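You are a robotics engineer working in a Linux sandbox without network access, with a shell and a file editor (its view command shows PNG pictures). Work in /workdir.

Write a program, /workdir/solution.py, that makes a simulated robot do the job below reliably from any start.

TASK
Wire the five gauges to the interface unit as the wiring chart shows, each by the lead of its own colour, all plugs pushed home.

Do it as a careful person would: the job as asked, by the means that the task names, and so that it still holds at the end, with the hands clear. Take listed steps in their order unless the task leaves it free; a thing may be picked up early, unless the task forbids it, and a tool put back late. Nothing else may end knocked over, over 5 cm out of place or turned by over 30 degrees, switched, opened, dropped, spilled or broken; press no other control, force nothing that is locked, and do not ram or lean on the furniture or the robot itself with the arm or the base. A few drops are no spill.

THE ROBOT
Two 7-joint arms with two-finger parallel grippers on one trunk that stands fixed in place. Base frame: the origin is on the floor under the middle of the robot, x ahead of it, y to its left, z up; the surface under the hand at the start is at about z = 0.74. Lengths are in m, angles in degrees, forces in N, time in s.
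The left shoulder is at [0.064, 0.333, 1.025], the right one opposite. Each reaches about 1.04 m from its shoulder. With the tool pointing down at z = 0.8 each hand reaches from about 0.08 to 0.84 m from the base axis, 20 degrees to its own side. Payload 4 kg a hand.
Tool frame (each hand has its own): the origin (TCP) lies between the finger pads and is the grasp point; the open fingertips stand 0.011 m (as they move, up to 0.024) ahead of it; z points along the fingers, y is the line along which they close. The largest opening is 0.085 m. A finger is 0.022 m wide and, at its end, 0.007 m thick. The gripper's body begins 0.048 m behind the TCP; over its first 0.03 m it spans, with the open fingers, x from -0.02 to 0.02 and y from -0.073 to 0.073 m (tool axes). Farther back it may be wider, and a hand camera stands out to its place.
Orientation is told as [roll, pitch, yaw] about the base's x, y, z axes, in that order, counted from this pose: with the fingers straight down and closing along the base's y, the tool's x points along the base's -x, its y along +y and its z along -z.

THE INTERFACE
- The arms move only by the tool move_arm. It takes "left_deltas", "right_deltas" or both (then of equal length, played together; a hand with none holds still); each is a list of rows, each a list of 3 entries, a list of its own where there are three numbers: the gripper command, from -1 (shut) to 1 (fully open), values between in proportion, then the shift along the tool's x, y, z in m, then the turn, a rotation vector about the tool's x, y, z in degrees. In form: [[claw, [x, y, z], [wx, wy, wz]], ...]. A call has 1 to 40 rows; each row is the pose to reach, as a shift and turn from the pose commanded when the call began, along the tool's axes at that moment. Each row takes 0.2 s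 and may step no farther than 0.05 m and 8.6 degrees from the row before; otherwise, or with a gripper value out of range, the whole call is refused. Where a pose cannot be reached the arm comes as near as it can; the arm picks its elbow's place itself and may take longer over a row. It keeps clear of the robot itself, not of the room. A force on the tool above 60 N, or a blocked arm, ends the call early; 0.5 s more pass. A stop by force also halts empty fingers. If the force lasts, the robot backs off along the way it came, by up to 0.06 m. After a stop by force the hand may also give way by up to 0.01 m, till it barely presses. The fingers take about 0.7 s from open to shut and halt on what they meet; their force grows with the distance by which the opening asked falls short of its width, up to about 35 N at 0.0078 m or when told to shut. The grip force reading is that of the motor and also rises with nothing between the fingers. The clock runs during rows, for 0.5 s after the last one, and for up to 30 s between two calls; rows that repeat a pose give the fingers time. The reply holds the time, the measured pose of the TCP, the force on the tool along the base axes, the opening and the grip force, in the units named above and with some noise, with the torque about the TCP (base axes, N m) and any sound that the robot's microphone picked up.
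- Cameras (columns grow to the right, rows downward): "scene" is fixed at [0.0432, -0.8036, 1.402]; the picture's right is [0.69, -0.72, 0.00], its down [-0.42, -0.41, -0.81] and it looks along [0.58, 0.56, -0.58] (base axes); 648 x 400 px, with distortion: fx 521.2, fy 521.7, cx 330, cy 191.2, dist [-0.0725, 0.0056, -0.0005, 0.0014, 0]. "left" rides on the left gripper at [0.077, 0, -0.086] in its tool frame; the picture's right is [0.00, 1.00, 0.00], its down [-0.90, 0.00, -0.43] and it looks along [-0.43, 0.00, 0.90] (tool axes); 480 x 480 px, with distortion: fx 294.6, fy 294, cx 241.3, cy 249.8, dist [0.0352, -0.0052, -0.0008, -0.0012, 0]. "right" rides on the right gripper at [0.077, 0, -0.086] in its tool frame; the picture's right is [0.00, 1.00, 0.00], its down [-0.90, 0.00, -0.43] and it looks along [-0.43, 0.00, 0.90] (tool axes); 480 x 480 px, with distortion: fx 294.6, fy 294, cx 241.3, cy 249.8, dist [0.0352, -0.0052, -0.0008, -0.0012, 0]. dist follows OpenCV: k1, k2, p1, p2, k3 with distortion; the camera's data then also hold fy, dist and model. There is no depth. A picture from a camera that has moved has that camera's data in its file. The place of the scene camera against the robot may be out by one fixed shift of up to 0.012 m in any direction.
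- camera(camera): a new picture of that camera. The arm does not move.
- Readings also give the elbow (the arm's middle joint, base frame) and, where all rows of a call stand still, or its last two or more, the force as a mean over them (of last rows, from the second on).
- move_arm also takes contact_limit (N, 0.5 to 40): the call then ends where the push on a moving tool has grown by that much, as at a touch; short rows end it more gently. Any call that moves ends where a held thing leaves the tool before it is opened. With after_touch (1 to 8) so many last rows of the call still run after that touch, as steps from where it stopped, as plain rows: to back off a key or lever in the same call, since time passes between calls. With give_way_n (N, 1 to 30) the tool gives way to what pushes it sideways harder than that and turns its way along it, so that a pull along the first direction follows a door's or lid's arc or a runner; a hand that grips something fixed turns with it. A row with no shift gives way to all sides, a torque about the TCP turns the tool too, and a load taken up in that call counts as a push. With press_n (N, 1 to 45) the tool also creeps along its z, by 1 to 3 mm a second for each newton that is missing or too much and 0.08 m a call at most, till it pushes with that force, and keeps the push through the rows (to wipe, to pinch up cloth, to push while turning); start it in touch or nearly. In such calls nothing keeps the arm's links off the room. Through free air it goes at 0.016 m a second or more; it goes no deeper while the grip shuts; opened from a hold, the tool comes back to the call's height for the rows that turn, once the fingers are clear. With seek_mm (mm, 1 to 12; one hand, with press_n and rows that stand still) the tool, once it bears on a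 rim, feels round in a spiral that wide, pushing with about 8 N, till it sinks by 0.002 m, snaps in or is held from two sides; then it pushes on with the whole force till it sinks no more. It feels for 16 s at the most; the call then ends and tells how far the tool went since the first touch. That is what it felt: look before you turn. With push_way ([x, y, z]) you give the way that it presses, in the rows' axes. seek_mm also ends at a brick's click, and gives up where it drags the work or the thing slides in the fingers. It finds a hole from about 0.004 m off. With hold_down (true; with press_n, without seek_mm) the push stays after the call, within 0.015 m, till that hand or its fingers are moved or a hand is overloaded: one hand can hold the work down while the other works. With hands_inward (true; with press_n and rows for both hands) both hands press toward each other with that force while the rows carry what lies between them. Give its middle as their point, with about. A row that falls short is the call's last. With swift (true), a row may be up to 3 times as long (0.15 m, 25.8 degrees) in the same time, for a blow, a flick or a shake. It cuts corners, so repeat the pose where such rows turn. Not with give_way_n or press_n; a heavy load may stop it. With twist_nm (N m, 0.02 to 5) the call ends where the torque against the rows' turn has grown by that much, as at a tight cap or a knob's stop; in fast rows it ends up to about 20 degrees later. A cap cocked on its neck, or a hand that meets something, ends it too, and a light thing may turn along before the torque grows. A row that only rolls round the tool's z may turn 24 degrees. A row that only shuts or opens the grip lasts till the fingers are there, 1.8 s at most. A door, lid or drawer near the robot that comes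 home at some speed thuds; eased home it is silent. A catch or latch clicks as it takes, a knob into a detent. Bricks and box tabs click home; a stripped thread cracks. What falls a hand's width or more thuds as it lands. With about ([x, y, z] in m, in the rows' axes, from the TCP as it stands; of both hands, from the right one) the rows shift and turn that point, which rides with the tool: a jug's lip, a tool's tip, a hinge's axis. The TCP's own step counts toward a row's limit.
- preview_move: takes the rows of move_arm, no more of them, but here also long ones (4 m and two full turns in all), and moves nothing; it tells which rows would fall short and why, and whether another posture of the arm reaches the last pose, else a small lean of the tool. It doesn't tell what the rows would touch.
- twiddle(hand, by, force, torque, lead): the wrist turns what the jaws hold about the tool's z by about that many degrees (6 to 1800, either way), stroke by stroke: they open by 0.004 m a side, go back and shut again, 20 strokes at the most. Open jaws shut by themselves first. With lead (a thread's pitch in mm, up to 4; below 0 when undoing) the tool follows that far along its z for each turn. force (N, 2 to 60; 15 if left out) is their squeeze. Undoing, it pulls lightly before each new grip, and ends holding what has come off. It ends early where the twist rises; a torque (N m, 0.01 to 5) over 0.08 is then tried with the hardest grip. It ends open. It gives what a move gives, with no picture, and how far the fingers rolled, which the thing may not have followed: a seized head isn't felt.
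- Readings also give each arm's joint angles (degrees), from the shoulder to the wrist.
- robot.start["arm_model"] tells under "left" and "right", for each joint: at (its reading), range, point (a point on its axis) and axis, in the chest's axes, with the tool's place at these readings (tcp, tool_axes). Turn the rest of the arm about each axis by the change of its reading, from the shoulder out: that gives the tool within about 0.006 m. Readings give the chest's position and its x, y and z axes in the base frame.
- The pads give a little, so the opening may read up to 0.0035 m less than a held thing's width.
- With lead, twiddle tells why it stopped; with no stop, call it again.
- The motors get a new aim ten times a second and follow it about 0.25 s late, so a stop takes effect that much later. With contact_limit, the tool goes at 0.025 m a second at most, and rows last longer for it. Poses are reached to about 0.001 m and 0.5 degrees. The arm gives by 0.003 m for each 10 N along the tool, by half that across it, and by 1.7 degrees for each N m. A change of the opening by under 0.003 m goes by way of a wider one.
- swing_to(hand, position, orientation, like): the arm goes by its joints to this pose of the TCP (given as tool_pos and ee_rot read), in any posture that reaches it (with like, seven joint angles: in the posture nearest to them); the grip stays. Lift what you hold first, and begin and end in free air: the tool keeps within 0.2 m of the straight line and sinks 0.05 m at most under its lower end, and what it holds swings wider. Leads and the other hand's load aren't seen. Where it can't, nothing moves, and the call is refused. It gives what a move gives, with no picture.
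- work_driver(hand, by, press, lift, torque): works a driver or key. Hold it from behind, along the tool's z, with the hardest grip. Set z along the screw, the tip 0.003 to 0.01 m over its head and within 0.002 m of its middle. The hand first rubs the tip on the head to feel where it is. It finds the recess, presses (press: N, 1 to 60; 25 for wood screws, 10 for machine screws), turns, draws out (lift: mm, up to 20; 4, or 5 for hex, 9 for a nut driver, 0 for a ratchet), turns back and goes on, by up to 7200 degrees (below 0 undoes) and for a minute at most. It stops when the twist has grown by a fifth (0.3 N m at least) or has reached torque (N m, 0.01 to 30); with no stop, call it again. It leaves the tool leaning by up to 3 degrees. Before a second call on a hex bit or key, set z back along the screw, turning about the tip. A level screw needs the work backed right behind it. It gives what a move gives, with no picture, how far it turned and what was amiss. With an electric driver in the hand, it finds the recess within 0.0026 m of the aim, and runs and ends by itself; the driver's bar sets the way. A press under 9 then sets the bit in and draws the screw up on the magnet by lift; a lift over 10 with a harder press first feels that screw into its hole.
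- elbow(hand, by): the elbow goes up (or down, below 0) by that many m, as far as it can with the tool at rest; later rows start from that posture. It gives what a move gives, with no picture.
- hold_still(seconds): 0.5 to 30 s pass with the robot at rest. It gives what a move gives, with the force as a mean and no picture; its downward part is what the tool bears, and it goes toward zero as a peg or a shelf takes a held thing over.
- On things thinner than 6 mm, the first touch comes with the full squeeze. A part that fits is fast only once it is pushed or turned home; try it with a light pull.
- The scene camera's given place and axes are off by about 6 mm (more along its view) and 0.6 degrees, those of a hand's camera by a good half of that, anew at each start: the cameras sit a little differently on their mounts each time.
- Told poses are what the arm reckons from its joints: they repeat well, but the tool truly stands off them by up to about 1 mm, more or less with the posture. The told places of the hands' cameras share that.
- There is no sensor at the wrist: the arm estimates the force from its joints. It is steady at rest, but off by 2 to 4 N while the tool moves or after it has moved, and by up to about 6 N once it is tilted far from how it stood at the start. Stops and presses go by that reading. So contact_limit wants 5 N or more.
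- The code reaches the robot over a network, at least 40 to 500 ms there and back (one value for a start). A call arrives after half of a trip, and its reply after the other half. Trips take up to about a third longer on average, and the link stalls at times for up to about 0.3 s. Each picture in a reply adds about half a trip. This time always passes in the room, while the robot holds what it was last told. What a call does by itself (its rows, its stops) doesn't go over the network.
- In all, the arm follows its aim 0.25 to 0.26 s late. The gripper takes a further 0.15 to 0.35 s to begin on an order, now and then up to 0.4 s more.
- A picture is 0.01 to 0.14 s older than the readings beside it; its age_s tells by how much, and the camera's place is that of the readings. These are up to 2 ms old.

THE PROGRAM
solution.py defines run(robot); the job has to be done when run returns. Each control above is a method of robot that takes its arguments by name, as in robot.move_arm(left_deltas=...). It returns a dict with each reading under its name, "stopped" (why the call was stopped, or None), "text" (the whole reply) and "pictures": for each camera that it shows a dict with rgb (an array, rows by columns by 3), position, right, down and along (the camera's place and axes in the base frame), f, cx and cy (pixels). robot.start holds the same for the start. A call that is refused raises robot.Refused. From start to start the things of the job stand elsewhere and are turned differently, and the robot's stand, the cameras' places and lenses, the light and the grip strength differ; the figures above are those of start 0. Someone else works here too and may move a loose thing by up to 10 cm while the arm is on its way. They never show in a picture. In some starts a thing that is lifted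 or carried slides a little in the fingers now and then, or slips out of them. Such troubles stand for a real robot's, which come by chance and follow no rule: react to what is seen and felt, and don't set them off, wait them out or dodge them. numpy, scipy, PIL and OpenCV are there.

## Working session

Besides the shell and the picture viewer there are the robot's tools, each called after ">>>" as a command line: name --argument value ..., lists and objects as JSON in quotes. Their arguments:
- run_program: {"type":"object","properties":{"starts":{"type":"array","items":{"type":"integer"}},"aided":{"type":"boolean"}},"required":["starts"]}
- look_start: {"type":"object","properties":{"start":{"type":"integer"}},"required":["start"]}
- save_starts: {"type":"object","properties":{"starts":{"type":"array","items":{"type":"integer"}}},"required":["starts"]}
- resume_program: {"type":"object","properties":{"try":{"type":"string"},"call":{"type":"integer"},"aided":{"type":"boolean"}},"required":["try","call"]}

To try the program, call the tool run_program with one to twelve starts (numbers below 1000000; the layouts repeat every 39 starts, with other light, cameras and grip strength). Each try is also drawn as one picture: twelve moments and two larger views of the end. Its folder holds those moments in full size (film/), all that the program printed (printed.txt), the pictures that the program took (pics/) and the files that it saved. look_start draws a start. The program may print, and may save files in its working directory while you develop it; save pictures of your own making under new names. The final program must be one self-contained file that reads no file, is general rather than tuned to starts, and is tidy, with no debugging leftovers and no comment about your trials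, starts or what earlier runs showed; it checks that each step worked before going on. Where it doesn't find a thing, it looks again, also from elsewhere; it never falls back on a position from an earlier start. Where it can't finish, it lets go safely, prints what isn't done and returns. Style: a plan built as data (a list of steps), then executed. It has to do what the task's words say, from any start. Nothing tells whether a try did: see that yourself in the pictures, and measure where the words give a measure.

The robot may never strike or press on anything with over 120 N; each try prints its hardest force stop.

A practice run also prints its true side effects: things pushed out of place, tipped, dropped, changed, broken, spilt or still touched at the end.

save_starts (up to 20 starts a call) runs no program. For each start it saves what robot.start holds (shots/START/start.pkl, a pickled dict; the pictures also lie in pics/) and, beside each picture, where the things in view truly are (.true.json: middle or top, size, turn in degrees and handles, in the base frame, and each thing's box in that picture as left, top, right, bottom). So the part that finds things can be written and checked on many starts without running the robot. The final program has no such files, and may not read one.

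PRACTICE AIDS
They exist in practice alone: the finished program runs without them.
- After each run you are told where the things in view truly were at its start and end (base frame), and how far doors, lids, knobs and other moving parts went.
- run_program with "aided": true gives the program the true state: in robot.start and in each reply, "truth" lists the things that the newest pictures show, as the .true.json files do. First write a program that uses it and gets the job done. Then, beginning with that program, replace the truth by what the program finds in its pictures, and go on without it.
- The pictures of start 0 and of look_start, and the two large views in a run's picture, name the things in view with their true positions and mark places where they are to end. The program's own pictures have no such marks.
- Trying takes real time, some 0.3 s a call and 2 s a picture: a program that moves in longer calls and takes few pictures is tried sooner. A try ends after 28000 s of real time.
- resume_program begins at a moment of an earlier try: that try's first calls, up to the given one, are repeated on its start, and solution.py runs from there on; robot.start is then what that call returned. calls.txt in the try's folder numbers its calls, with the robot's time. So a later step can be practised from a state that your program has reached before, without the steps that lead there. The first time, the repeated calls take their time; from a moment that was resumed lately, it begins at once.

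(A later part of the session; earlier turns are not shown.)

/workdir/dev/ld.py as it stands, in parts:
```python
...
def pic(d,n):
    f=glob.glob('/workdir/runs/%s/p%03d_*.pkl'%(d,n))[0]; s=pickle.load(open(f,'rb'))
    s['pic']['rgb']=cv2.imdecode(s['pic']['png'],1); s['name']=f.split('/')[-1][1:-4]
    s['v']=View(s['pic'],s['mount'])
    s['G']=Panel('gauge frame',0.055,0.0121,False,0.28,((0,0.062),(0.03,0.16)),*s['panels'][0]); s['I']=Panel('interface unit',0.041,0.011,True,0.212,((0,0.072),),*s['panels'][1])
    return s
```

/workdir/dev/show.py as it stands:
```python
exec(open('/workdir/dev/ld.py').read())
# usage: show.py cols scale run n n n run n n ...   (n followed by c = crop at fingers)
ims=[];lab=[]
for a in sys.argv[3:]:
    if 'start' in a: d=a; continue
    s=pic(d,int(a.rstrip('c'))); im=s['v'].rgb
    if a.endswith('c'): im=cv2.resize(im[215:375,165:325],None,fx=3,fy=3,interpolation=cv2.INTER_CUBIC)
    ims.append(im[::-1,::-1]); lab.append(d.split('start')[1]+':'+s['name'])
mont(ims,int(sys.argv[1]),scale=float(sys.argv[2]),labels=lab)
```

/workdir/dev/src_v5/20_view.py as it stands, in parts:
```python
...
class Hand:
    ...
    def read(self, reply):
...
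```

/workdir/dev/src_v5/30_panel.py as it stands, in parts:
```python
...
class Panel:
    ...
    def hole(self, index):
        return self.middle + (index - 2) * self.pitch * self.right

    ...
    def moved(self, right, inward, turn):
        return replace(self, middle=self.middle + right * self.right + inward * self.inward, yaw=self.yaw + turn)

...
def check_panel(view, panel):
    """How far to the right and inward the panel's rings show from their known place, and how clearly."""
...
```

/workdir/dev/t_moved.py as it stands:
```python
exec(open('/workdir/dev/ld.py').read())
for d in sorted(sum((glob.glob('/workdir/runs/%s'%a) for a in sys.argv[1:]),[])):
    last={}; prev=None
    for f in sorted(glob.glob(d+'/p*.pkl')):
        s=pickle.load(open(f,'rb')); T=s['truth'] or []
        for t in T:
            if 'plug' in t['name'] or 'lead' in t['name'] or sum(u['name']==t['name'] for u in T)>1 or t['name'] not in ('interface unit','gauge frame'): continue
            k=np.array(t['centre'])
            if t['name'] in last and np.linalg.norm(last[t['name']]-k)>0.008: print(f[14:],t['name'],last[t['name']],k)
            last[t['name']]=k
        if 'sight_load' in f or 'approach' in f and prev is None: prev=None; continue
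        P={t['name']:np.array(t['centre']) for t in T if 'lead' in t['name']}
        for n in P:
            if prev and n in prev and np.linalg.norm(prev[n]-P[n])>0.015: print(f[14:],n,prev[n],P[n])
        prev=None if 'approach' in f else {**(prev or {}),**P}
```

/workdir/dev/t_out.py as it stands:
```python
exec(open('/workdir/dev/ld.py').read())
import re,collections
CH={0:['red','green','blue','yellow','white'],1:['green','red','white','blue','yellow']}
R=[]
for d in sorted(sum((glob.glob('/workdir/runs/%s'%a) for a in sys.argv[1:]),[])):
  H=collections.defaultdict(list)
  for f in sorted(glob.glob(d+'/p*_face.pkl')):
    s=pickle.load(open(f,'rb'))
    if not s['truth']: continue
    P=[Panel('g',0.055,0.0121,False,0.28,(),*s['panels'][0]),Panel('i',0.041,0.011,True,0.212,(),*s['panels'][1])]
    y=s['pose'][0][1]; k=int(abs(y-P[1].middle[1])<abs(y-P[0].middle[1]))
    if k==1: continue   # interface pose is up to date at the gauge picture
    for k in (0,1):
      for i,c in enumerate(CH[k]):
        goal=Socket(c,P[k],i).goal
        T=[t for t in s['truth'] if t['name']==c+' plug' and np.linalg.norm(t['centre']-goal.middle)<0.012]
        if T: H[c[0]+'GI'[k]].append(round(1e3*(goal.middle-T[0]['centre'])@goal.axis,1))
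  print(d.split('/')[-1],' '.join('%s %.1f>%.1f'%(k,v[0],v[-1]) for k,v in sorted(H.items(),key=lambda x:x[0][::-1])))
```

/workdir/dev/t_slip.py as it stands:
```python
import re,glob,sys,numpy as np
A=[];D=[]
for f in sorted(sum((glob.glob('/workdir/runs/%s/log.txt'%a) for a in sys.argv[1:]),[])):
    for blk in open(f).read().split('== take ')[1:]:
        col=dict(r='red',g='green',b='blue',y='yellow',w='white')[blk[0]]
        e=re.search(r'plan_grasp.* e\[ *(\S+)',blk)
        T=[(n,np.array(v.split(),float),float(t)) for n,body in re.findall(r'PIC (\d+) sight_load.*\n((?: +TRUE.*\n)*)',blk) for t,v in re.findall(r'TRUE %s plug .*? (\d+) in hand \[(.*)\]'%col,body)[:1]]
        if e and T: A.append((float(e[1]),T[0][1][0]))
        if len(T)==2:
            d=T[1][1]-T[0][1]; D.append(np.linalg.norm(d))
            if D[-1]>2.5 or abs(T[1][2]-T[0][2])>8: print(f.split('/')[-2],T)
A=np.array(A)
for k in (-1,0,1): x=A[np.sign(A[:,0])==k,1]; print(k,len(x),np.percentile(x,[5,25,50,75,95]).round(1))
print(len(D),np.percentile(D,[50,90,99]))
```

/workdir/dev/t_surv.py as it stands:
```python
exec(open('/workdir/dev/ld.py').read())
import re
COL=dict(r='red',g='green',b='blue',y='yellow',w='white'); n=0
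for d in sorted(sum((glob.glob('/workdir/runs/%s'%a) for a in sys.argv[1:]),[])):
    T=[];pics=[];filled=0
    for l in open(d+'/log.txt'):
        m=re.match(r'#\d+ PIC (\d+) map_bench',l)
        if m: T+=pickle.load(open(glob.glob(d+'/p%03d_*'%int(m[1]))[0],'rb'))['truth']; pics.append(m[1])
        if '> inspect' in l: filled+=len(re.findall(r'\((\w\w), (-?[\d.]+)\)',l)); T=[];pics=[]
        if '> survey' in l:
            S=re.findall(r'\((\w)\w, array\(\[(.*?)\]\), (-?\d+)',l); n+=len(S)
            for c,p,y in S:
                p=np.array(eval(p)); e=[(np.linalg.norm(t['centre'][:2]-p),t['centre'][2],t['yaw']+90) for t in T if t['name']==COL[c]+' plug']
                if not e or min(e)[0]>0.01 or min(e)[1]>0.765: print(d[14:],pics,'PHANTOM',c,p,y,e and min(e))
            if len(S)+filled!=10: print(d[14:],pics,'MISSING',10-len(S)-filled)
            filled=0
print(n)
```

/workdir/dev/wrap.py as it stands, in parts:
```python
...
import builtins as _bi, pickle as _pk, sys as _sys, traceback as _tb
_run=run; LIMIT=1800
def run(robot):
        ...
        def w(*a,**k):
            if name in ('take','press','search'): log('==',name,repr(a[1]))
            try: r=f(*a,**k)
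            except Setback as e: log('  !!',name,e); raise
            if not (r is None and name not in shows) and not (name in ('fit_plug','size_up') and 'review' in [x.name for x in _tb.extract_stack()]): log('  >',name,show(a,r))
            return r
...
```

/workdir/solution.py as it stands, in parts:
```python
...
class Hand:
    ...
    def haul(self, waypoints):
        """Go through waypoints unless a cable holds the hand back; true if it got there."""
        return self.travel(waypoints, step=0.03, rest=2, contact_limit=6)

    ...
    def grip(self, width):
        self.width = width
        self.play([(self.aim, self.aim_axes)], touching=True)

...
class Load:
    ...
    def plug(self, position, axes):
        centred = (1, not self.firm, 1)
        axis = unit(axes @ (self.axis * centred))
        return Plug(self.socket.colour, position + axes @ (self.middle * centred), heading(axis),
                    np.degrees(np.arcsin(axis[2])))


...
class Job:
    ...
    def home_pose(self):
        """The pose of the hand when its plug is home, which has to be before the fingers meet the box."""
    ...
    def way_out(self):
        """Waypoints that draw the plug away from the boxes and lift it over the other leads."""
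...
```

>>> run_program --starts '[1004]' --aided false

```text
start 1004: the program ran to its end; ended at 1045 s after 444 calls; force stops 0; side effects: none; picture: runs/027_start1004/film.png
truly, at the start (base frame, m): yellow lead middle [0.461, -0.067, 0.743]; yellow plug middle [0.601, -0.073, 0.747], turned -103.0 degrees; yellow plug middle [0.59, -0.124, 0.747], turned -103.0 degrees; red lead middle [0.404, -0.276, 0.743]; red plug middle [0.521, -0.197, 0.747], turned -67.0 degrees; red plug middle [0.542, -0.245, 0.747], turned -67.0 degrees; white lead middle [0.479, -0.261, 0.747]; white plug middle [0.616, -0.279, 0.747], turned -107.0 degrees; white plug middle [0.601, -0.329, 0.747], turned -107.0 degrees; green lead middle [0.437, -0.454, 0.745]; green plug middle [0.549, -0.377, 0.747], turned -72.0 degrees; green plug middle [0.578, -0.423, 0.747], turned -70.0 degrees; blue lead middle [0.425, -0.481, 0.743]; blue plug middle [0.566, -0.478, 0.747], turned -97.0 degrees; blue plug middle [0.557, -0.53, 0.747], turned -100.0 degrees; white lamp module middle [0.629, 0.085, 0.75], turned 90.0 degrees
truly, at the end (base frame, m): yellow lead middle [0.586, -0.344, 0.782]; yellow plug middle [0.65, -0.226, 0.774], turned -91.0 degrees; yellow plug middle [0.651, -0.529, 0.774], turned -91.0 degrees; red lead middle [0.545, -0.239, 0.756]; red plug middle [0.65, -0.062, 0.774], turned -90.0 degrees; red plug middle [0.651, -0.407, 0.774], turned -90.0 degrees; white lead middle [0.517, -0.367, 0.754]; white plug middle [0.65, -0.282, 0.774], turned -90.0 degrees; white plug middle [0.651, -0.448, 0.774], turned -90.0 degrees; green lead middle [0.526, -0.248, 0.754]; green plug middle [0.65, -0.117, 0.774], turned -89.0 degrees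; green plug middle [0.65, -0.366, 0.774], turned -89.0 degrees; blue lead middle [0.539, -0.332, 0.756]; blue plug middle [0.65, -0.172, 0.774], turned -90.0 degrees; blue plug middle [0.651, -0.489, 0.774], turned -90.0 degrees; gauge frame middle [0.706, -0.172, 0.819], turned -90.0 degrees
t 1045.0 pics 129 filled 10 snaps 10 pops 0 setbacks 5
```

```bash
cd /workdir && cat > dev/t_chk.py <<'E'
exec(open('/workdir/dev/ld.py').read())
R={0:[],1:[]}
for d in sorted(glob.glob('/workdir/runs/025*')):
  for f in sorted(glob.glob(d+'/p*_sight_load.pkl')):
    s=pic(f.split('/')[-2],int(f.split('/')[-1][1:4])); p=s['pose'][0]
    if p[2]<0.82: continue
    k=int(abs(p[1]-s['I'].hole(0)[1])<abs(p[1]-s['G'].hole(4)[1])); P=(s['G'],s['I'])[k]
    sh,sc=check_panel(s['v'],P); sh2,sc2=check_panel(s['v'],P.moved(0.02,0.03,0))
    R[k].append((*np.abs(sh)*1e3,sc,sc2))
for k in R: print(k,len(R[k]),'\n',np.percentile(R[k],[0,5,50,95,100],axis=0))
E
python3 dev/t_chk.py
```

```text
0 60 
 [[ 0.      0.      0.0648  0.0471]
 [ 0.      0.      0.0837  0.0511]
 [ 0.245   0.265   0.2061  0.0722]
 [ 9.15   11.4935  0.3414  0.0901]
 [15.24   13.5     0.3525  0.0961]]
1 60 
 [[0.     0.     0.2822 0.0806]
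 [0.     0.     0.2902 0.0854]
 [0.24   0.24   0.4281 0.0984]
 [0.491  0.7715 0.5551 0.1133]
 [1.     1.23   0.5914 0.1188]]
```

```bash
cd /workdir && cat > dev/faults.py <<'E'

# ======== dev fault injection
def _faults():
    carry,take=Job.carry,Job.take; n=dict(c=0,t=0,I=0,G=0)
    def drop(h): h.grip(0.03); h.grip(0.0)
    def c(self,socket):
        n['c']+=1; h=self.hand; k='I' if socket.panel is self.interface else 'G'; n[k]+=1
        if n['c'] in (2,12):
            home,axes=self.home_pose(); w=self.way_out()
            h.haul([*w,((w[-1][0]+np.r_[home[:2]-(0.08,0),w[-1][0][2]])/2,h.aim_axes)]); drop(h)
        elif n['c'] in (5,10): pass
        elif k=='I' and n[k]==3: socket.panel.middle=socket.panel.middle+(0.03,0.05,0); socket.panel.yaw+=6
        elif k=='G' and n[k]==4: socket.panel.middle=socket.panel.middle+(0.0,0.03,0)
        carry(self,socket)
        if n['c'] in (5,10): drop(h)
    def t(self,socket):
        n['t']+=1
        if n['t']==1: socket.plug=replace(socket.plug,middle=socket.plug.middle+(-0.03,0.07,0))
        take(self,socket)
    Job.carry,Job.take=c,t
_faults()
E
cat src/*.py dev/faults.py dev/wrap.py | sed 's/LIMIT=1800/LIMIT=2400/' > solution.py
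```

```text
(no output)
```

>>> run_program --starts '[51,63,69,72]' --aided true

```text
start 51: the program ran to its end; ended at 1237 s after 598 calls; force stops 0; side effects: none; picture: runs/028_start51/film.png
truly, at the start (base frame, m): yellow lead middle [0.495, -0.055, 0.743]; yellow plug middle [0.631, -0.09, 0.747], turned -115.0 degrees; yellow plug middle [0.609, -0.138, 0.747], turned -115.0 degrees; red lead middle [0.459, -0.265, 0.743]; red plug middle [0.586, -0.203, 0.747], turned -75.0 degrees; red plug middle [0.6, -0.253, 0.747], turned -75.0 degrees; white lead middle [0.429, -0.38, 0.742]; white plug middle [0.568, -0.397, 0.747], turned -108.0 degrees; white plug middle [0.553, -0.447, 0.747], turned -108.0 degrees; green lead middle [0.497, -0.469, 0.744]; green plug middle [0.631, -0.438, 0.747], turned -82.0 degrees; green plug middle [0.638, -0.49, 0.747], turned -82.0 degrees; blue lead middle [0.519, -0.602, 0.743]; blue plug middle [0.653, -0.562, 0.747], turned -84.0 degrees; blue plug middle [0.659, -0.613, 0.747], turned -84.0 degrees; interface unit middle [0.746, -0.491, 0.776], turned -89.0 degrees
truly, at the end (base frame, m): yellow lead middle [0.615, -0.427, 0.765]; yellow plug middle [0.688, -0.27, 0.774], turned -90.0 degrees; yellow plug middle [0.696, -0.576, 0.774], turned -88.0 degrees; red lead middle [0.585, -0.281, 0.757]; red plug middle [0.689, -0.105, 0.774], turned -90.0 degrees; red plug middle [0.691, -0.453, 0.774], turned -88.0 degrees; white lead middle [0.557, -0.408, 0.752]; white plug middle [0.688, -0.325, 0.774], turned -90.0 degrees; white plug middle [0.692, -0.494, 0.774], turned -88.0 degrees; green lead middle [0.565, -0.291, 0.753]; green plug middle [0.689, -0.16, 0.774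], turned -90.0 degrees; green plug middle [0.689, -0.412, 0.774], turned -87.0 degrees; blue lead middle [0.579, -0.377, 0.757]; blue plug middle [0.688, -0.215, 0.774], turned -90.0 degrees; blue plug middle [0.694, -0.535, 0.774], turned -88.0 degrees; gauge frame middle [0.744, -0.215, 0.819], turned -90.0 degrees
t 1236.8 pics 178 filled 10 snaps 10 pops 0 setbacks 6

start 63: the program ran to its end; ended at 1155 s after 509 calls; force stops 0; side effects: none; picture: runs/028_start63/film.png
truly, at the start (base frame, m): yellow lead middle [0.514, -0.023, 0.743]; yellow plug middle [0.654, -0.017, 0.747], turned -98.0 degrees; yellow plug middle [0.647, -0.068, 0.747], turned -98.0 degrees; red lead middle [0.518, -0.207, 0.743]; red plug middle [0.658, -0.19, 0.747], turned -94.0 degrees; red plug middle [0.655, -0.242, 0.747], turned -94.0 degrees; white lead middle [0.449, -0.314, 0.743]; white plug middle [0.586, -0.28, 0.747], turned -87.0 degrees; white plug middle [0.589, -0.332, 0.747], turned -87.0 degrees; green lead middle [0.505, -0.466, 0.744]; green plug middle [0.613, -0.376, 0.747], turned -61.0 degrees; green plug middle [0.638, -0.421, 0.747], turned -63.0 degrees; blue lead middle [0.497, -0.47, 0.744]; blue plug middle [0.639, -0.513, 0.747], turned -118.0 degrees; blue plug middle [0.601, -0.551, 0.747], turned -111.0 degrees; white lamp module middle [0.679, 0.085, 0.75], turned 90.0 degrees
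truly, at the end (base frame, m): yellow lead middle [0.588, -0.382, 0.757]; yellow plug middle [0.7, -0.227, 0.774], turned -90.0 degrees; yellow plug middle [0.705, -0.53, 0.774], turned -90.0 degrees; red lead middle [0.596, -0.235, 0.757]; red plug middle [0.7, -0.062, 0.774], turned -89.0 degrees; red plug middle [0.704, -0.407, 0.774], turned -90.0 degrees; white lead middle [0.57, -0.353, 0.752]; white plug middle [0.7, -0.282, 0.774], turned -90.0 degrees; white plug middle [0.704, -0.448, 0.774], turned -89.0 degrees; green lead middle [0.577, -0.244, 0.753]; green plug middle [0.7, -0.117, 0.774], turned -90.0 degrees; green plug middle [0.703, -0.366, 0.774], turned -89.0 degrees; blue lead middle [0.604, -0.333, 0.765]; blue plug middle [0.705, -0.489, 0.774], turned -90.0 degrees; blue plug middle [0.7, -0.172, 0.774], turned -90.0 degrees; gauge frame middle [0.756, -0.172, 0.819], turned -90.0 degrees
t 1154.7 pics 149 filled 10 snaps 10 pops 0 setbacks 6

start 69: the program ran to its end; ended at 1177 s after 570 calls; force stops 0; side effects: none; picture: runs/028_start69/film.png
truly, at the start (base frame, m): yellow lead middle [0.544, -0.108, 0.744]; yellow plug middle [0.672, -0.05, 0.747], turned -76.0 degrees; yellow plug middle [0.684, -0.1, 0.747], turned -80.0 degrees; red lead middle [0.557, -0.173, 0.743]; red plug middle [0.689, -0.147, 0.747], turned -88.0 degrees; red plug middle [0.702, -0.194, 0.747], turned -91.0 degrees; white lead middle [0.47, -0.358, 0.742]; white plug middle [0.611, -0.342, 0.747], turned -98.0 degrees; white plug middle [0.605, -0.394, 0.747], turned -96.0 degrees; green lead middle [0.562, -0.335, 0.743]; green plug middle [0.702, -0.349, 0.747], turned -105.0 degrees; green plug middle [0.688,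 -0.399, 0.747], turned -109.0 degrees; blue lead middle [0.556, -0.534, 0.743]; blue plug middle [0.696, -0.531, 0.747], turned -99.0 degrees; blue plug middle [0.688, -0.582, 0.747], turned -99.0 degrees; white lamp module middle [0.729, 0.085, 0.75], turned 90.0 degrees
truly, at the end (base frame, m): yellow lead middle [0.661, -0.34, 0.769]; yellow plug middle [0.75, -0.227, 0.774], turned -91.0 degrees; yellow plug middle [0.74, -0.519, 0.774], turned -94.0 degrees; red lead middle [0.64, -0.224, 0.758]; red plug middle [0.75, -0.062, 0.774], turned -89.0 degrees; red plug middle [0.747, -0.397, 0.774], turned -94.0 degrees; white lead middle [0.628, -0.312, 0.755]; white plug middle [0.75, -0.282, 0.774], turned -90.0 degrees; white plug middle [0.745, -0.437, 0.774], turned -94.0 degrees; green lead middle [0.633, -0.261, 0.76]; green plug middle [0.75, -0.117, 0.774], turned -89.0 degrees; green plug middle [0.75, -0.356, 0.774], turned -94.0 degrees; blue lead middle [0.651, -0.327, 0.762]; blue plug middle [0.742, -0.478, 0.774], turned -94.0 degrees; blue plug middle [0.75, -0.172, 0.774], turned -90.0 degrees; gauge frame middle [0.806, -0.172, 0.819], turned -90.0 degrees
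t 1177.3 pics 162 filled 10 snaps 10 pops 0 setbacks 6

start 72: the program ran to its end; ended at 1443 s after 665 calls; force stops 0; side effects: none; picture: runs/028_start72/film.png
truly, at the start (base frame, m): yellow lead middle [0.5, -0.049, 0.743]; yellow plug middle [0.641, -0.056, 0.747], turned -103.0 degrees; yellow plug middle [0.629, -0.106, 0.747], turned -103.0 degrees; red lead middle [0.507, -0.216, 0.743]; red plug middle [0.635, -0.157, 0.747], turned -76.0 degrees; red plug middle [0.648, -0.208, 0.747], turned -77.0 degrees; white lead middle [0.455, -0.261, 0.744]; white plug middle [0.606, -0.255, 0.747], turned -93.0 degrees; white plug middle [0.578, -0.308, 0.747], turned -96.0 degrees; green lead middle [0.499, -0.429, 0.743]; green plug middle [0.618, -0.354, 0.747], turned -68.0 degrees; green plug middle [0.637, -0.403, 0.747], turned -68.0 degrees; blue lead middle [0.528, -0.598, 0.743]; blue plug middle [0.629, -0.5, 0.747], turned -57.0 degrees; blue plug middle [0.658, -0.544, 0.747], turned -57.0 degrees; blue bezel middle [0.726, 0.538, 0.744], turned -90.0 degrees
truly, at the end (base frame, m): yellow lead middle [0.589, -0.374, 0.761]; yellow plug middle [0.701, -0.529, 0.774], turned -91.0 degrees; yellow plug middle [0.7, -0.227, 0.774], turned 90.0 degrees; red lead middle [0.6, -0.239, 0.757]; red plug middle [0.7, -0.062, 0.774], turned -90.0 degrees; red plug middle [0.701, -0.406, 0.774], turned -91.0 degrees; white lead middle [0.568, -0.364, 0.752]; white plug middle [0.7, -0.282, 0.774], turned -90.0 degrees; white plug middle [0.701, -0.448, 0.774], turned -90.0 degrees; green lead middle [0.579, -0.245, 0.751]; green plug middle [0.7, -0.117, 0.774], turned -90.0 degrees; green plug middle [0.701,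 -0.366, 0.773], turned -90.0 degrees; blue lead middle [0.588, -0.331, 0.758]; blue plug middle [0.7, -0.172, 0.774], turned -90.0 degrees; blue plug middle [0.701, -0.489, 0.774], turned -90.0 degrees; gauge frame middle [0.756, -0.172, 0.819], turned -90.0 degrees
t 1443.1 pics 187 filled 10 snaps 10 pops 0 setbacks 11
```

```bash
cd /workdir; python3 dev/story.py '02[78]_*' | cut -c1-200; python3 dev/t_out.py '028*'; python3 dev/t_surv.py '028*'
```

```text
027_start1004 | gI wI rI wG bI yG yI
  gG #238 p72 y-14 c2.5 e[40, 24] stop(#250 carry) !a cable held plug back aside stop(#255 rise) |
  gG #267 p79 y33 c2.8 CABLE !plug had to be drawn o | gG(2.4)
  bG #317 p92 y-3 c2.7 CABLE !plug had to be drawn o |
  rG #341 p100 y69 c0.6 e[-12, 0] !another cable lay betw |
  bG #364 p108 y18 c4.9 !another cable lay betw | rG(0.7) bG(0.8)
028_start51 |
  wG #41 p16 !plug is no longer wher | wG
  gG #79 p29 y7 c0.0 !plug was lost on way | gI gG(0.7) wI
  wI #192 p60 y-20 c0.0 stop(#200 carry) !a cable held plug back aside BOX59 | wI rI
  bG #279 p87 y6 c0.0 MISS MISS MISS MISS MISS MISS !pin did not find hole aside BOX33 BOX3 |
  bI #341 p99 y-53 c0.0 THUD(#351 c) ok |
  bI #378 p110 y158 c3.3 CABLE REV !plug had to be drawn o |
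  bI #402 p118 y-22 c0.1 ok BOX3 |
  bG #436 p129 y35 c0.0 !plug was lost on way | bG yG yI(1.3) rG(1.9)
028_start63 |
  gG #41 p16 !plug is no longer wher | gG
  wI #79 p29 y3 c0.6 e[40, 0] THUD(#92 c) !plug was lost on way | gI
  bI #134 p44 y-27 c0.0 stop(#142 carry) !a cable held plug back aside BOX58 | bI bI
  wI #217 p68 y6 c2.8 CABLE !plug had to be drawn o | wI
  yI #263 p81 y-8 c0.0 ok BOX3 | rI wG wG
  yG #377 p113 y80 c0.9 e[40, 0] !plug was lost on way |
  yG #404 p120 y73 c1.3 e[40, -15] !plug has to be laid do aside | rG yG bG
028_start69 |
  wG #41 p16 !plug is no longer wher | wG(0.9)
  bI #82 p29 y-9 c0.0 !plug was lost on way | bI
  rI #132 p44 y-1 c0.0 aside | yG yI rG
  gG #237 p75 y-26 c0.0 MISS MISS MISS MISS MISS MISS !pin did not find hole aside BOX32 BOX3 |
  press rG ok | gG gI rI
  rI #393 p112 y-57 c3.3 CABLE !plug had to be drawn o |
  rI #411 p117 y-55 c2.0 e[40, 0] ok BOX6 |
  yI #446 p126 y-47 c0.8 !plug was lost on way |
  yI #469 p133 y-98 c0.5 e[-12, 0] !plug has to be laid do aside | wI bG yI
028_start72 |
  gI #41 p16 !plug is no longer wher | gI
  wI #79 p29 y-6 c0.0 !plug was lost on way |
  wI #102 p36 y-19 c0.8 e[40, 0] !fingers closed on some |
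  wI #123 p42 y-25 c0.8 e[40, 0] !fingers closed on some |
  wI #144 p48 y-29 c0.7 e[40, 0] !fingers closed on some |
  wI #165 p54 y-34 c0.6 e[-12, 0] stop(#175 carry) !a cable held plug back aside BOX58 | wI(4.0)
  wG #224 p70 y32 c0.0 THUD(#234 c) ok | gG(0.6) wG rI
  yG #337 p102 y-13 c0.0 MISS MISS MISS MISS MISS MISS !pin did not find hole aside BOX32 |
  yG #390 p111 y30 c2.6 e[-20, 0] THUD(#402 c) ok | bI
  yI #451 p127 y-11 c0.1 !plug was lost on way |
  yI #474 p134 y-54 c2.3 stop(#483 carry) !a cable held plug back aside stop(#485 set_aside) stop(#486 set_aside) stop(#489 rise) |
  yI #501 p141 y-50 c3.3 CABLE !fingers closed on some |
  press rI ok | yI(1.9) rG(1.1)
  bG #594 p166 y-19 c3.3 !another cable lay betw | bG yG(0.7)
028_start51 bG -1.5>-1.5 gG -2.2>-2.3 rG -2.1>-2.1 wG -1.7>-1.8 yG -1.7>-1.7 bI -1.2>-0.9 gI -1.4>-1.4 rI -1.2>-1.6 wI -1.3>-0.7 yI -1.0>-1.0
028_start63 bG -0.6>-0.6 gG -0.7>-0.7 rG -0.7>-0.7 wG -0.6>-0.6 yG -0.6>-0.6 bI -0.6>-0.8 gI -1.0>-0.4 rI -1.7>-0.9 wI -0.6>-0.3 yI -0.5>-0.2
028_start69 bG -1.6>-1.6 gG -1.6>-1.6 rG -1.2>-1.5 wG -1.3>-1.8 yG -1.3>-1.7 bI -1.8>-2.1 gI -1.2>-1.8 rI -1.6>-1.6 wI -2.3>-2.3 yI -2.9>-2.9
028_start72 bG -1.1>-1.1 gG -1.2>-1.2 rG -1.3>-1.3 wG -1.1>-0.9 yG -1.0>-1.0 bI -1.2>-1.2 gI -1.6>-0.4 rI -0.6>-0.6 wI -0.9>-0.9 yI -1.5>-1.5
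028_start72 ['132', '133'] PHANTOM y [ 0.635 -0.383] -48 (np.float64(0.007810249675906661), 0.769, -52.0)
475
```

```bash
cd /workdir && awk '/^#102 /,/^#114 /' runs/028_start72/log.txt | cut -c1-130 | sed 's/ J .*//'; python3 dev/show.py 4 0.8 028_start72 36 37 43 49 027_start1004 72 92 100 108
```

```text
#102 PIC 36 map_closely 
  > fit_plug white[ 0.6063 -0.38    0.7457] y-18.8 p0.0 s0.60
  > plan_grasp GRASP[ 0.5987 -0.3775  0.7664] y-19 w0.024 e[40. -0.] body1 rev0 c0.82
#103 approach t=208.9 [0.5828, -0.3779, 0.9268] [0.1, -14.9, -18.9] F [-0.9, -1.3, -0.6] o 0.0239  
#104 approach t=210.5 [0.5983, -0.3768, 0.8263] [0.1, -14.9, -18.9] F [0.5, -1.1, 1.1] o 0.0239  
#105 PIC 37 approach 
      TRUE white plug [0.607, -0.381, 0.755] -19.0 92 in hand [ 9.1 -1.3 71.4]
  > fit_plug white[ 0.6112 -0.3824  0.7457] y-19.4 p0.0 s0.45
#106 close_on t=212.4 [0.6411, -0.3933, 0.8172] [0.1, -15.0, -19.4] F [0.1, -0.9, -1.2] o 0.0  
#107 close_on t=216.7 [0.6413, -0.3934, 0.7673] [0.2, -15.0, -19.4] F [-0.6, -0.9, 0.1] o 0.0  
#108 close_on t=217.8 [0.6415, -0.3936, 0.7677] [0.1, -15.1, -19.4] F [-0.4, -0.5, 0.0] o 0.0  
#109 close_on t=219.1 [0.6415, -0.3936, 0.7676] [0.1, -15.1, -19.4] F [-0.3, -1.0, 0.0] o 0.0239  
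#110 close_on t=222.8 [0.6037, -0.38, 0.7667] [0.1, -15.1, -19.4] F [2.0, -1.6, -1.0] o 0.0239  
#111 close_on t=224.3 [0.6037, -0.38, 0.7667] [0.1, -15.1, -19.4] F [0.9, -1.7, -0.8] o 0.0053  
  !! take the fingers closed on something else
PRINT take white plug in socket 3 of the interface unit - the fingers closed on something else
#112 let_go t=225.6 [0.6037, -0.38, 0.7667] [0.1, -15.1, -19.4] F [0.3, -2.2, -0.9] o 0.0149  
#113 rise t=233.7 [0.5933, -0.38, 0.9389] [0.1, -15.1, -19.3] F [0.2, -1.3, -1.2] o 0.0149  
  > plan []
#114 face t=235.4 [0.6829, -0.4469, 0.9422] [-0.1, -30.1, -0.2] F [-0.3, -1.5, 0.0] o 0.0853  
```

View /workdir/v/m.png

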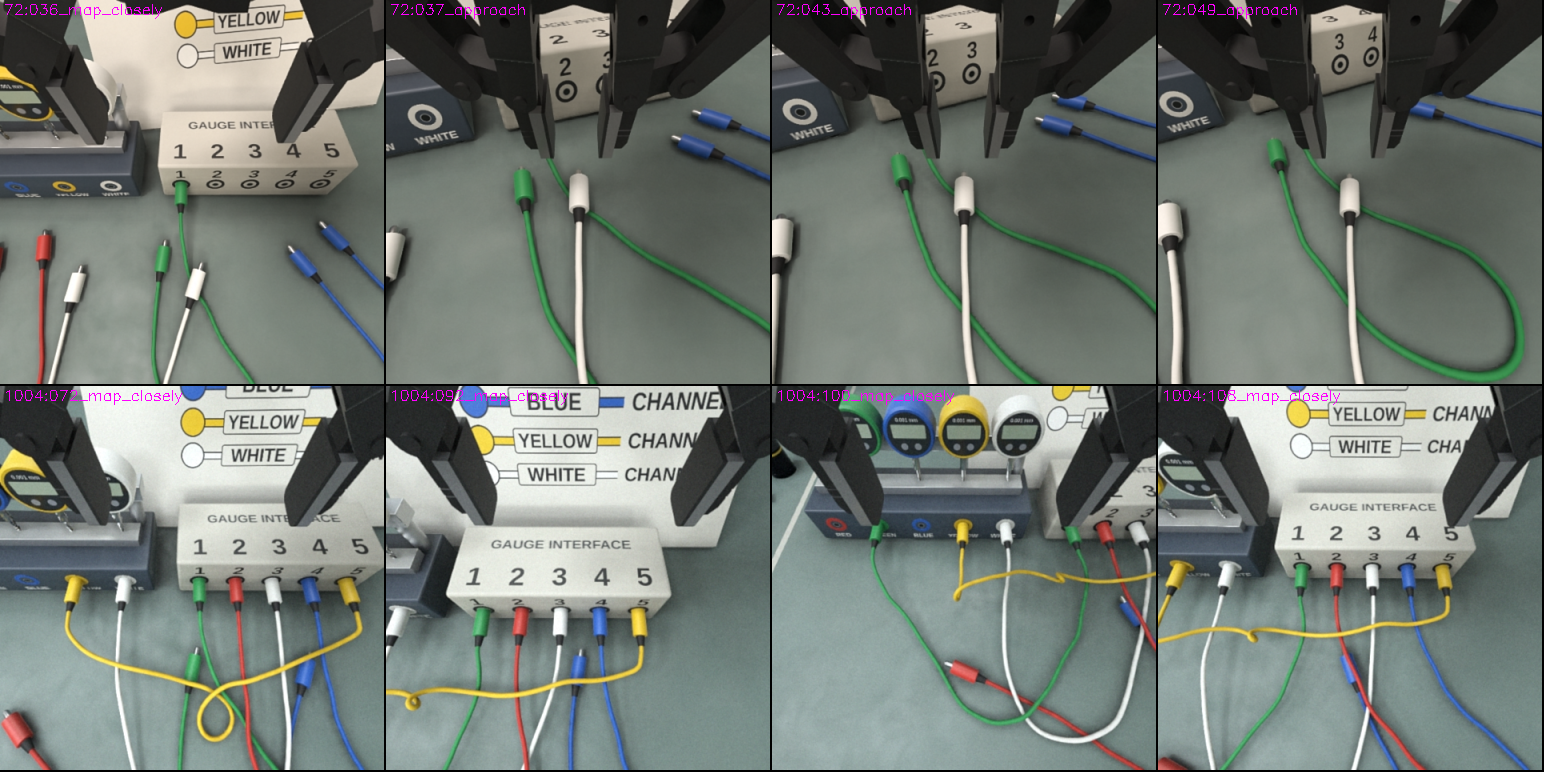

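```bash
cd /workdir && grep "> survey\|> plan \[[a-z]" runs/027_start1004/log.txt | head -16 | sed 's/array(//g; s/\]), /] /g; s/  */ /g' | cut -c1-420
```

```text
 > survey [(rG, [ 0.522, -0.198] 24, 0.3), (rI, [ 0.544, -0.246] 18, 1.4), (gG, [ 0.55 , -0.376] 18, 0.0), (gI, [ 0.58 , -0.422] 18, 0.1), (bG, [ 0.568, -0.48 ] -6, 0.1), (bI, [ 0.558, -0.532] -12, 0.1), (yG, [ 0.602, -0.074] -12, 0.0), (yI, [ 0.592, -0.126] -18, 0.0), (wG, [ 0.62 , -0.282] -18, 0.0), (wI, [ 0.6 , -0.33] -18, 0.0)]
 > plan [gI, wI, rI, wG, bI, yG, yI, gG, rG, bG]
 > survey [(rG, [ 0.522, -0.198] 24, 0.3), (rI, [ 0.542, -0.246] 18, 1.4), (gG, [ 0.574, -0.362] -18, 0.0), (bG, [ 0.568, -0.48 ] -12, 0.0), (bI, [ 0.558, -0.532] -12, 0.1), (yG, [ 0.602, -0.074] -12, 0.0), (yI, [ 0.592, -0.124] -12, 0.0), (wG, [ 0.616, -0.282] -18, 0.0), (wI, [ 0.6 , -0.33] -18, 0.4)]
 > plan [wI, rI, wG, bI, yG, yI, gG, rG, bG]
 > survey [(rG, [ 0.522, -0.198] 18, 0.1), (rI, [ 0.542, -0.246] 24, 0.1), (gG, [ 0.574, -0.36 ] -12, 0.0), (bG, [ 0.568, -0.48 ] -6, 0.1), (bI, [ 0.558, -0.53 ] -12, 0.1), (yG, [ 0.602, -0.074] -12, 0.0), (yI, [ 0.592, -0.124] -12, 0.0), (wG, [ 0.62 , -0.278] 12, 0.0)]
 > survey [(rG, [ 0.522, -0.196] 48, 0.1), (gG, [ 0.574, -0.36 ] -12, 0.0), (bG, [ 0.568, -0.478] -6, 0.2), (bI, [ 0.558, -0.53 ] -12, 0.1), (yG, [ 0.602, -0.074] -12, 0.0), (yI, [ 0.592, -0.124] -12, 0.0), (wG, [ 0.62 , -0.278] 12, 0.0)]
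 > survey [(rG, [ 0.522, -0.196] 48, 0.1), (gG, [ 0.574, -0.36 ] -12, 0.0), (bG, [ 0.568, -0.48 ] -12, 0.4), (bI, [ 0.558, -0.532] -12, 0.1), (yG, [ 0.602, -0.074] -12, 0.0), (yI, [ 0.592, -0.124] -12, 0.0)]
 > survey [(rG, [ 0.524, -0.198] 48, 0.1), (gG, [ 0.574, -0.36 ] -12, 0.0), (bG, [ 0.572, -0.476] -24, 0.6), (yG, [ 0.602, -0.076] -12, 0.0), (yI, [ 0.592, -0.124] -12, 0.0)]
 > plan [yG, yI, gG, rG, bG]
 > survey [(rG, [ 0.522, -0.198] 42, 2.1), (gG, [ 0.574, -0.36 ] -12, 0.0), (bG, [ 0.572, -0.476] -24, 0.6), (yI, [ 0.592, -0.13 ] 30, 0.0)]
 > plan [yI, rG, gG, bG]
 > survey [(rG, [ 0.524, -0.198] 48, 0.1), (gG, [ 0.574, -0.36 ] -12, 1.7), (bG, [ 0.572, -0.476] -24, 1.7)]
 > plan [gG, rG, bG]
 > survey [(rG, [ 0.524, -0.198] 48, 0.1), (gG, [ 0.574, -0.234] 30, 1.8), (bG, [ 0.584, -0.474] -30, 1.7)]
 > plan [gG, rG, bG]
 > survey [(rG, [ 0.5 , -0.234] 60, 1.6), (gG, [ 0.514, -0.252] 42, 1.7), (bG, [ 0.608, -0.468] -12, 2.4)]
```

```bash
cd /workdir && cat mk.sh && wc -l src/* && cat src/0*.py src/1*.py src/2*.py
```

```text
#!/bin/bash
cd /workdir; if [ "$1" = final ]; then cat src/*.py > solution.py; else cat src/*.py dev/wrap.py > solution.py; fi; python3 -m py_compile solution.py && wc -l solution.py
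  105 src/10_head.py
  170 src/20_view.py
  203 src/30_panel.py
   73 src/40_chart.py
  179 src/50_plug.py
  223 src/60_grasp.py
  504 src/70_job.py
 1457 total
"""Wire five gauges to the interface unit as the wiring chart shows.

The right hand does the work, guided by its own camera.  It finds the sockets,
calibrates the camera on them, reads the chart and maps the loose plugs.  From
that it builds a plan, a list of steps (take, carry, insert, review for each
plug), and executes it.  Each review checks all plugs and both boxes; where a
step fails or things are not as expected, the hand lets go and plans anew.
"""
import functools
import itertools
from dataclasses import dataclass, field, replace

import cv2
import numpy as np
from scipy import ndimage, optimize
from scipy.spatial.transform import Rotation

# Sizes of the things (m).  Lengths along a plug count from the middle of its body.
BENCH_ABOUT = 0.74
SOCKET_HEIGHT = 0.034
RING_INNER = 0.0074
BODY_RADIUS, BODY_HALF = 0.007, 0.014
BOOT_RADIUS, BOOT_END_RADIUS, BOOT_END = 0.0045, 0.003, -0.0235
PIN_TIP = 0.023
HOME_WITHIN, HELD_WITHIN = 0.0012, 0.0045   # how far a plug may stand out of its socket
CABLE_RADIUS, CABLE_LENGTH = 0.002, 0.46

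# The hand.
FULL_OPENING, PICK_OPENING, TIGHT_OPENING = 0.085, 0.024, 0.018
FINGER_HALF_WIDTH = 0.011
WORK_LEAN, LEAST_LEAN, MOST_LEAN = 15.0, 7.0, 32.0
LEAST_YAW, MOST_YAW = -100.0, 160.0
TIP_DROP = 0.0274      # of the fingertips under the TCP, at the working lean
GRIP_BEHIND = 0.008    # of the TCP behind the middle of a plug
GRIP_DEPTH = 0.0225    # of a held plug's middle ahead of the TCP, at most
CLEAR_ROWS = 262       # of the hand's pictures, in which no finger shows
CARRY_HEIGHT = 0.096   # of the TCP over the bench, with a plug clear of the others
SAFE_HEIGHT = 0.2      # of the TCP over the bench, clear of all things
SHOULDER, ARM_LENGTH, HAND_LENGTH = np.array([0.064, -0.333, 1.025]), 0.72, 0.305

# Share of red, green and blue in each lead's colour, after balancing on the bench.
HUES = {
    "red": (0.57, 0.22, 0.21),
    "green": (0.23, 0.47, 0.30),
    "blue": (0.20, 0.28, 0.52),
    "yellow": (0.48, 0.37, 0.15),
}
COLOURS = (*HUES, "white")
SURE = 0.68   # the score above which a find on the bench is surely a plug

UP = np.array([0.0, 0.0, 1.0])
TOOL_DOWN = np.diag([-1.0, 1.0, -1.0])


class Setback(Exception):
    """A step did not work out."""


def unit(vector):
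    return vector / (np.linalg.norm(vector, axis=-1, keepdims=True) + 1e-12)


def wrap(degrees):
    return (degrees + 180.0) % 360.0 - 180.0


def bearing(yaw, pitch=0.0):
    """Unit vectors with this heading and rise, in degrees."""
    yaw, pitch = np.broadcast_arrays(np.radians(yaw), np.radians(pitch))
    return np.stack([np.cos(yaw) * np.cos(pitch), np.sin(yaw) * np.cos(pitch), np.sin(pitch)], -1)


def tool_axes(yaw, lean, roll=0.0):
    """Tool axes with the fingers leaning forward by `lean` along the heading `yaw`."""
    return Rotation.from_euler("xyz", [roll, -lean, yaw], degrees=True).as_matrix() @ TOOL_DOWN


def heading(vector):
    return float(np.degrees(np.arctan2(vector[1], vector[0])))


def in_reach(position, axes):
    return np.linalg.norm(position - HAND_LENGTH * axes[:, 2] - SHOULDER) < ARM_LENGTH


def peaks(score, least, spacing, most):
    """Indices of the highest local maxima of a score map, best first."""
    found = np.argwhere((score >= least) & (score == ndimage.maximum_filter(score, spacing)))
    return found[np.argsort(-score[tuple(found.T)])][:most]


def best_fit(rate, begin, freedoms, first_count=15):
    """Coarse-to-fine search for the best rated pose; each freedom is the farthest change to try.

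    `rate` takes poses and the half-width in pixels across which to feel for edges.
    """
    pose = np.asarray(begin, float)
    for count, span, blur in ((first_count, 1.0, 2.0), (9, 0.25, 1.2), (9, 0.08, 0.8)):
        trials = np.array(list(itertools.product(np.linspace(-span, span, count), repeat=len(freedoms))))
        poses = pose + trials @ np.array(freedoms)
        scores = rate(poses, blur)
        pose = poses[scores.argmax()]
    return pose, float(scores.max())


# ---------------------------------------------------------------- camera and hand

class View:
    """One picture of the hand camera, placed with the calibrated mount error."""

    def __init__(self, picture, mount_error):
        self.rgb = np.asarray(picture["rgb"], np.float32)
        self.told_position = np.array(picture["position"], float)
        self.told_axes = np.array([picture[k] for k in ("right", "down", "along")], float).T
        self.focal = np.array([picture["f"], picture.get("fy", picture["f"])])
        self.middle = np.array([picture["cx"], picture["cy"]])
        self.distortion = np.array(picture.get("dist", np.zeros(5)), float)
        self.place(mount_error)

    def place(self, mount_error):
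        self.position = self.told_position + self.told_axes @ mount_error[:3]
        self.axes = self.told_axes @ Rotation.from_rotvec(mount_error[3:]).as_matrix()

    def project(self, points):
        local = (points - self.position) @ self.axes
        depth = np.maximum(local[..., 2], 1e-3)
        x, y = np.clip(local[..., 0] / depth, -1.5, 1.5), np.clip(local[..., 1] / depth, -1.5, 1.5)
        k1, k2, p1, p2, k3 = self.distortion
        r2 = x * x + y * y
        gain = 1 + r2 * (k1 + r2 * (k2 + r2 * k3))
        bent = [x * gain + 2 * p1 * x * y + p2 * (r2 + 2 * x * x),
                y * gain + 2 * p2 * x * y + p1 * (r2 + 2 * y * y)]
        return np.stack(bent, -1) * self.focal + self.middle

    def at_pixels(self, pixels, image=None):
        """Colours at these pixels; nan outside the picture."""
        flat = pixels.reshape(-1, 2).astype(np.float32)
        grid = np.pad(flat, ((0, -len(flat) % 1024), (0, 0))).reshape(-1, 1024, 2)
        colours = cv2.remap(self.rgb if image is None else image, grid, None, cv2.INTER_LINEAR,
                            borderValue=(np.nan,) * 3)
        return colours.reshape(-1, 3)[:len(flat)].reshape(*pixels.shape[:-1], 3)

    def at(self, points):
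        return self.at_pixels(self.project(points))

    def clear_at(self, points):
        """Colours of these points; nan also in the rows where the fingers show."""
        return self.at_pixels(self.project(points), self.rgb[:CLEAR_ROWS])

    def edge(self, pixels, across):
        """By what ratio each colour brightens across these pixels, as a logarithm."""
        return np.nan_to_num(np.log((self.at_pixels(pixels + across) + 25) / (self.at_pixels(pixels - across) + 25)))


class Hand:
    """One arm, moved through poses in the base frame."""

    def __init__(self, robot, side):
        self.robot, self.side = robot, side
        self.snaps = self.pops = 0   # plugs heard to go home, and to come out
        self.read(robot.start)
        self.aim, self.aim_axes, self.aim_weight = self.position, self.axes, 100
        self.width = min(self.opening, FULL_OPENING)
        self.idle_force = self.force   # the usual reading in free air
        self.mount_error = np.zeros(6)
        view = View(robot.start["pictures"][side], self.mount_error)
        self.camera_offset = self.axes.T @ (view.position - self.position)
        self.camera_axes = self.axes.T @ view.axes

    def read(self, reply):
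        self.position = np.array(reply[self.side + "_tool_pos"])
        turn = Rotation.from_euler("xyz", reply[self.side + "_ee_rot"], degrees=True)
        self.axes = turn.as_matrix() @ TOOL_DOWN
        self.force = np.array(reply[self.side + "_wrist_force"])
        self.opening = reply[self.side + "_opening"]
        self.joints = reply[self.side + "_joint angles"]
        self.stopped = reply["stopped"]
        self.listen(reply)

    def listen(self, reply):
        heard = str(reply.get("heard"))
        self.snaps += heard.count("snap")
        self.pops += heard.count("pop")

    def follow_reading(self):
        """Draw the reckoned commanded pose toward the measured one, as a running mean."""
        self.aim_weight += 1
        turn = Rotation.from_matrix(self.aim_axes.T @ self.axes).as_rotvec()
        self.aim = self.aim + (self.position - self.aim) / self.aim_weight
        self.aim_axes = self.aim_axes @ Rotation.from_rotvec(turn / self.aim_weight).as_matrix()

    def play(self, poses, touching=False, **options):
        """One call through these poses; true if the hand got there.  When touching it may lag behind."""
        claw = 2 * self.width / FULL_OPENING - 1
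        rows = [[claw, (self.aim_axes.T @ (position - self.aim)).tolist(),
                 Rotation.from_matrix(self.aim_axes.T @ axes).as_rotvec(degrees=True).tolist()]
                for position, axes in poses]
        self.read(self.robot.move_arm(**{self.side + "_deltas": rows}, **options))
        self.aim, self.aim_axes = poses[-1]
        near = np.linalg.norm(self.position - self.aim) < 0.006 and np.abs(self.axes - self.aim_axes).max() < 0.06
        arrived = not self.stopped and (near or touching)
        if not arrived:
            self.aim_weight = 0
        if not (arrived and touching):
            self.follow_reading()
        return arrived

    def travel(self, waypoints, step=0.04, rest=0, **options):
        """Straight lines through (position, axes) waypoints; true if the hand got there."""
        poses = [(self.aim, self.aim_axes)]
        for position, axes in waypoints:
            begin, begin_axes = poses[-1]
            shift = np.asarray(position, float) - begin
            turn = Rotation.from_matrix(begin_axes.T @ axes).as_rotvec()
            count = int(max(np.linalg.norm(shift) / step, np.linalg.norm(turn) / np.radians(8))) + 1
            poses += [(begin + shift * part, begin_axes @ Rotation.from_rotvec(turn * part).as_matrix())
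                      for part in np.arange(1, count + 1) / count]
        poses = poses[1:] + poses[-1:] * rest
        return all(self.play(poses[k:k + 40], **options) for k in range(0, len(poses), 40))

    def move(self, position, axes=None, **options):
        if not self.travel([(position, self.aim_axes if axes is None else axes)], **options):
            raise Setback(self.stopped or "the arm fell short")

    def feel(self, position):
        """Go slowly toward a position, as far as nothing resists; true if the hand got there."""
        return self.travel([(position, self.aim_axes)], step=0.003, rest=1, touching=True, contact_limit=7)

    def haul(self, waypoints):
        """Go through waypoints unless a cable holds the hand back; true if it got there."""
        return self.travel(waypoints, step=0.03, rest=2, contact_limit=6)

    def ease(self):
        """Go a little the way that a cable pulls, which slackens it."""
        self.haul([(self.aim + 0.025 * unit((self.force - self.idle_force) * (1, 1, 0)), self.aim_axes)])

    def grip(self, width):
        self.width = width
        self.play([(self.aim, self.aim_axes)], touching=True)

    def swing(self, position, lean, like):
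        self.read(self.robot.swing_to(hand=self.side, position=list(position),
                                      orientation=[0, -lean, 0], like=list(like)))
        self.aim, self.aim_axes, self.aim_weight = np.array(position), tool_axes(0, lean), 20
        if self.stopped:
            self.aim_weight = 0
            self.follow_reading()

    def look(self):
        reply = self.robot.camera(camera=self.side)
        self.listen(reply)
        return View(reply["pictures"][self.side], self.mount_error)

    def look_from(self, eye, yaw=0.0, lean=0.0):
        """Bring the camera to `eye` and take a picture."""
        axes = tool_axes(yaw, lean)
        self.move(np.asarray(eye) - axes @ self.camera_offset, axes, rest=1)
        self.idle_force = 0.85 * self.idle_force + 0.15 * self.force
        return self.look()

    def look_down(self, target, height, tilt, lean):
        """Look at a point from `tilt` degrees before its plumb line, or more slantwise if that is out of reach."""
        for more in range(0, 31, 3):
            eye = target + height * np.array([-np.tan(np.radians(tilt + more)), 0, 1])
            axes = tool_axes(0, lean + more)
            if in_reach(eye - axes @ self.camera_offset, axes):
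                break
        return self.look_from(eye, 0, lean + more)

    def pose_in(self, view):
        """The tool's pose at the moment of a picture."""
        axes = view.told_axes @ self.camera_axes.T
        return view.told_position - axes @ self.camera_offset, axes

cat: 'src/0*.py': No such file or directory
```

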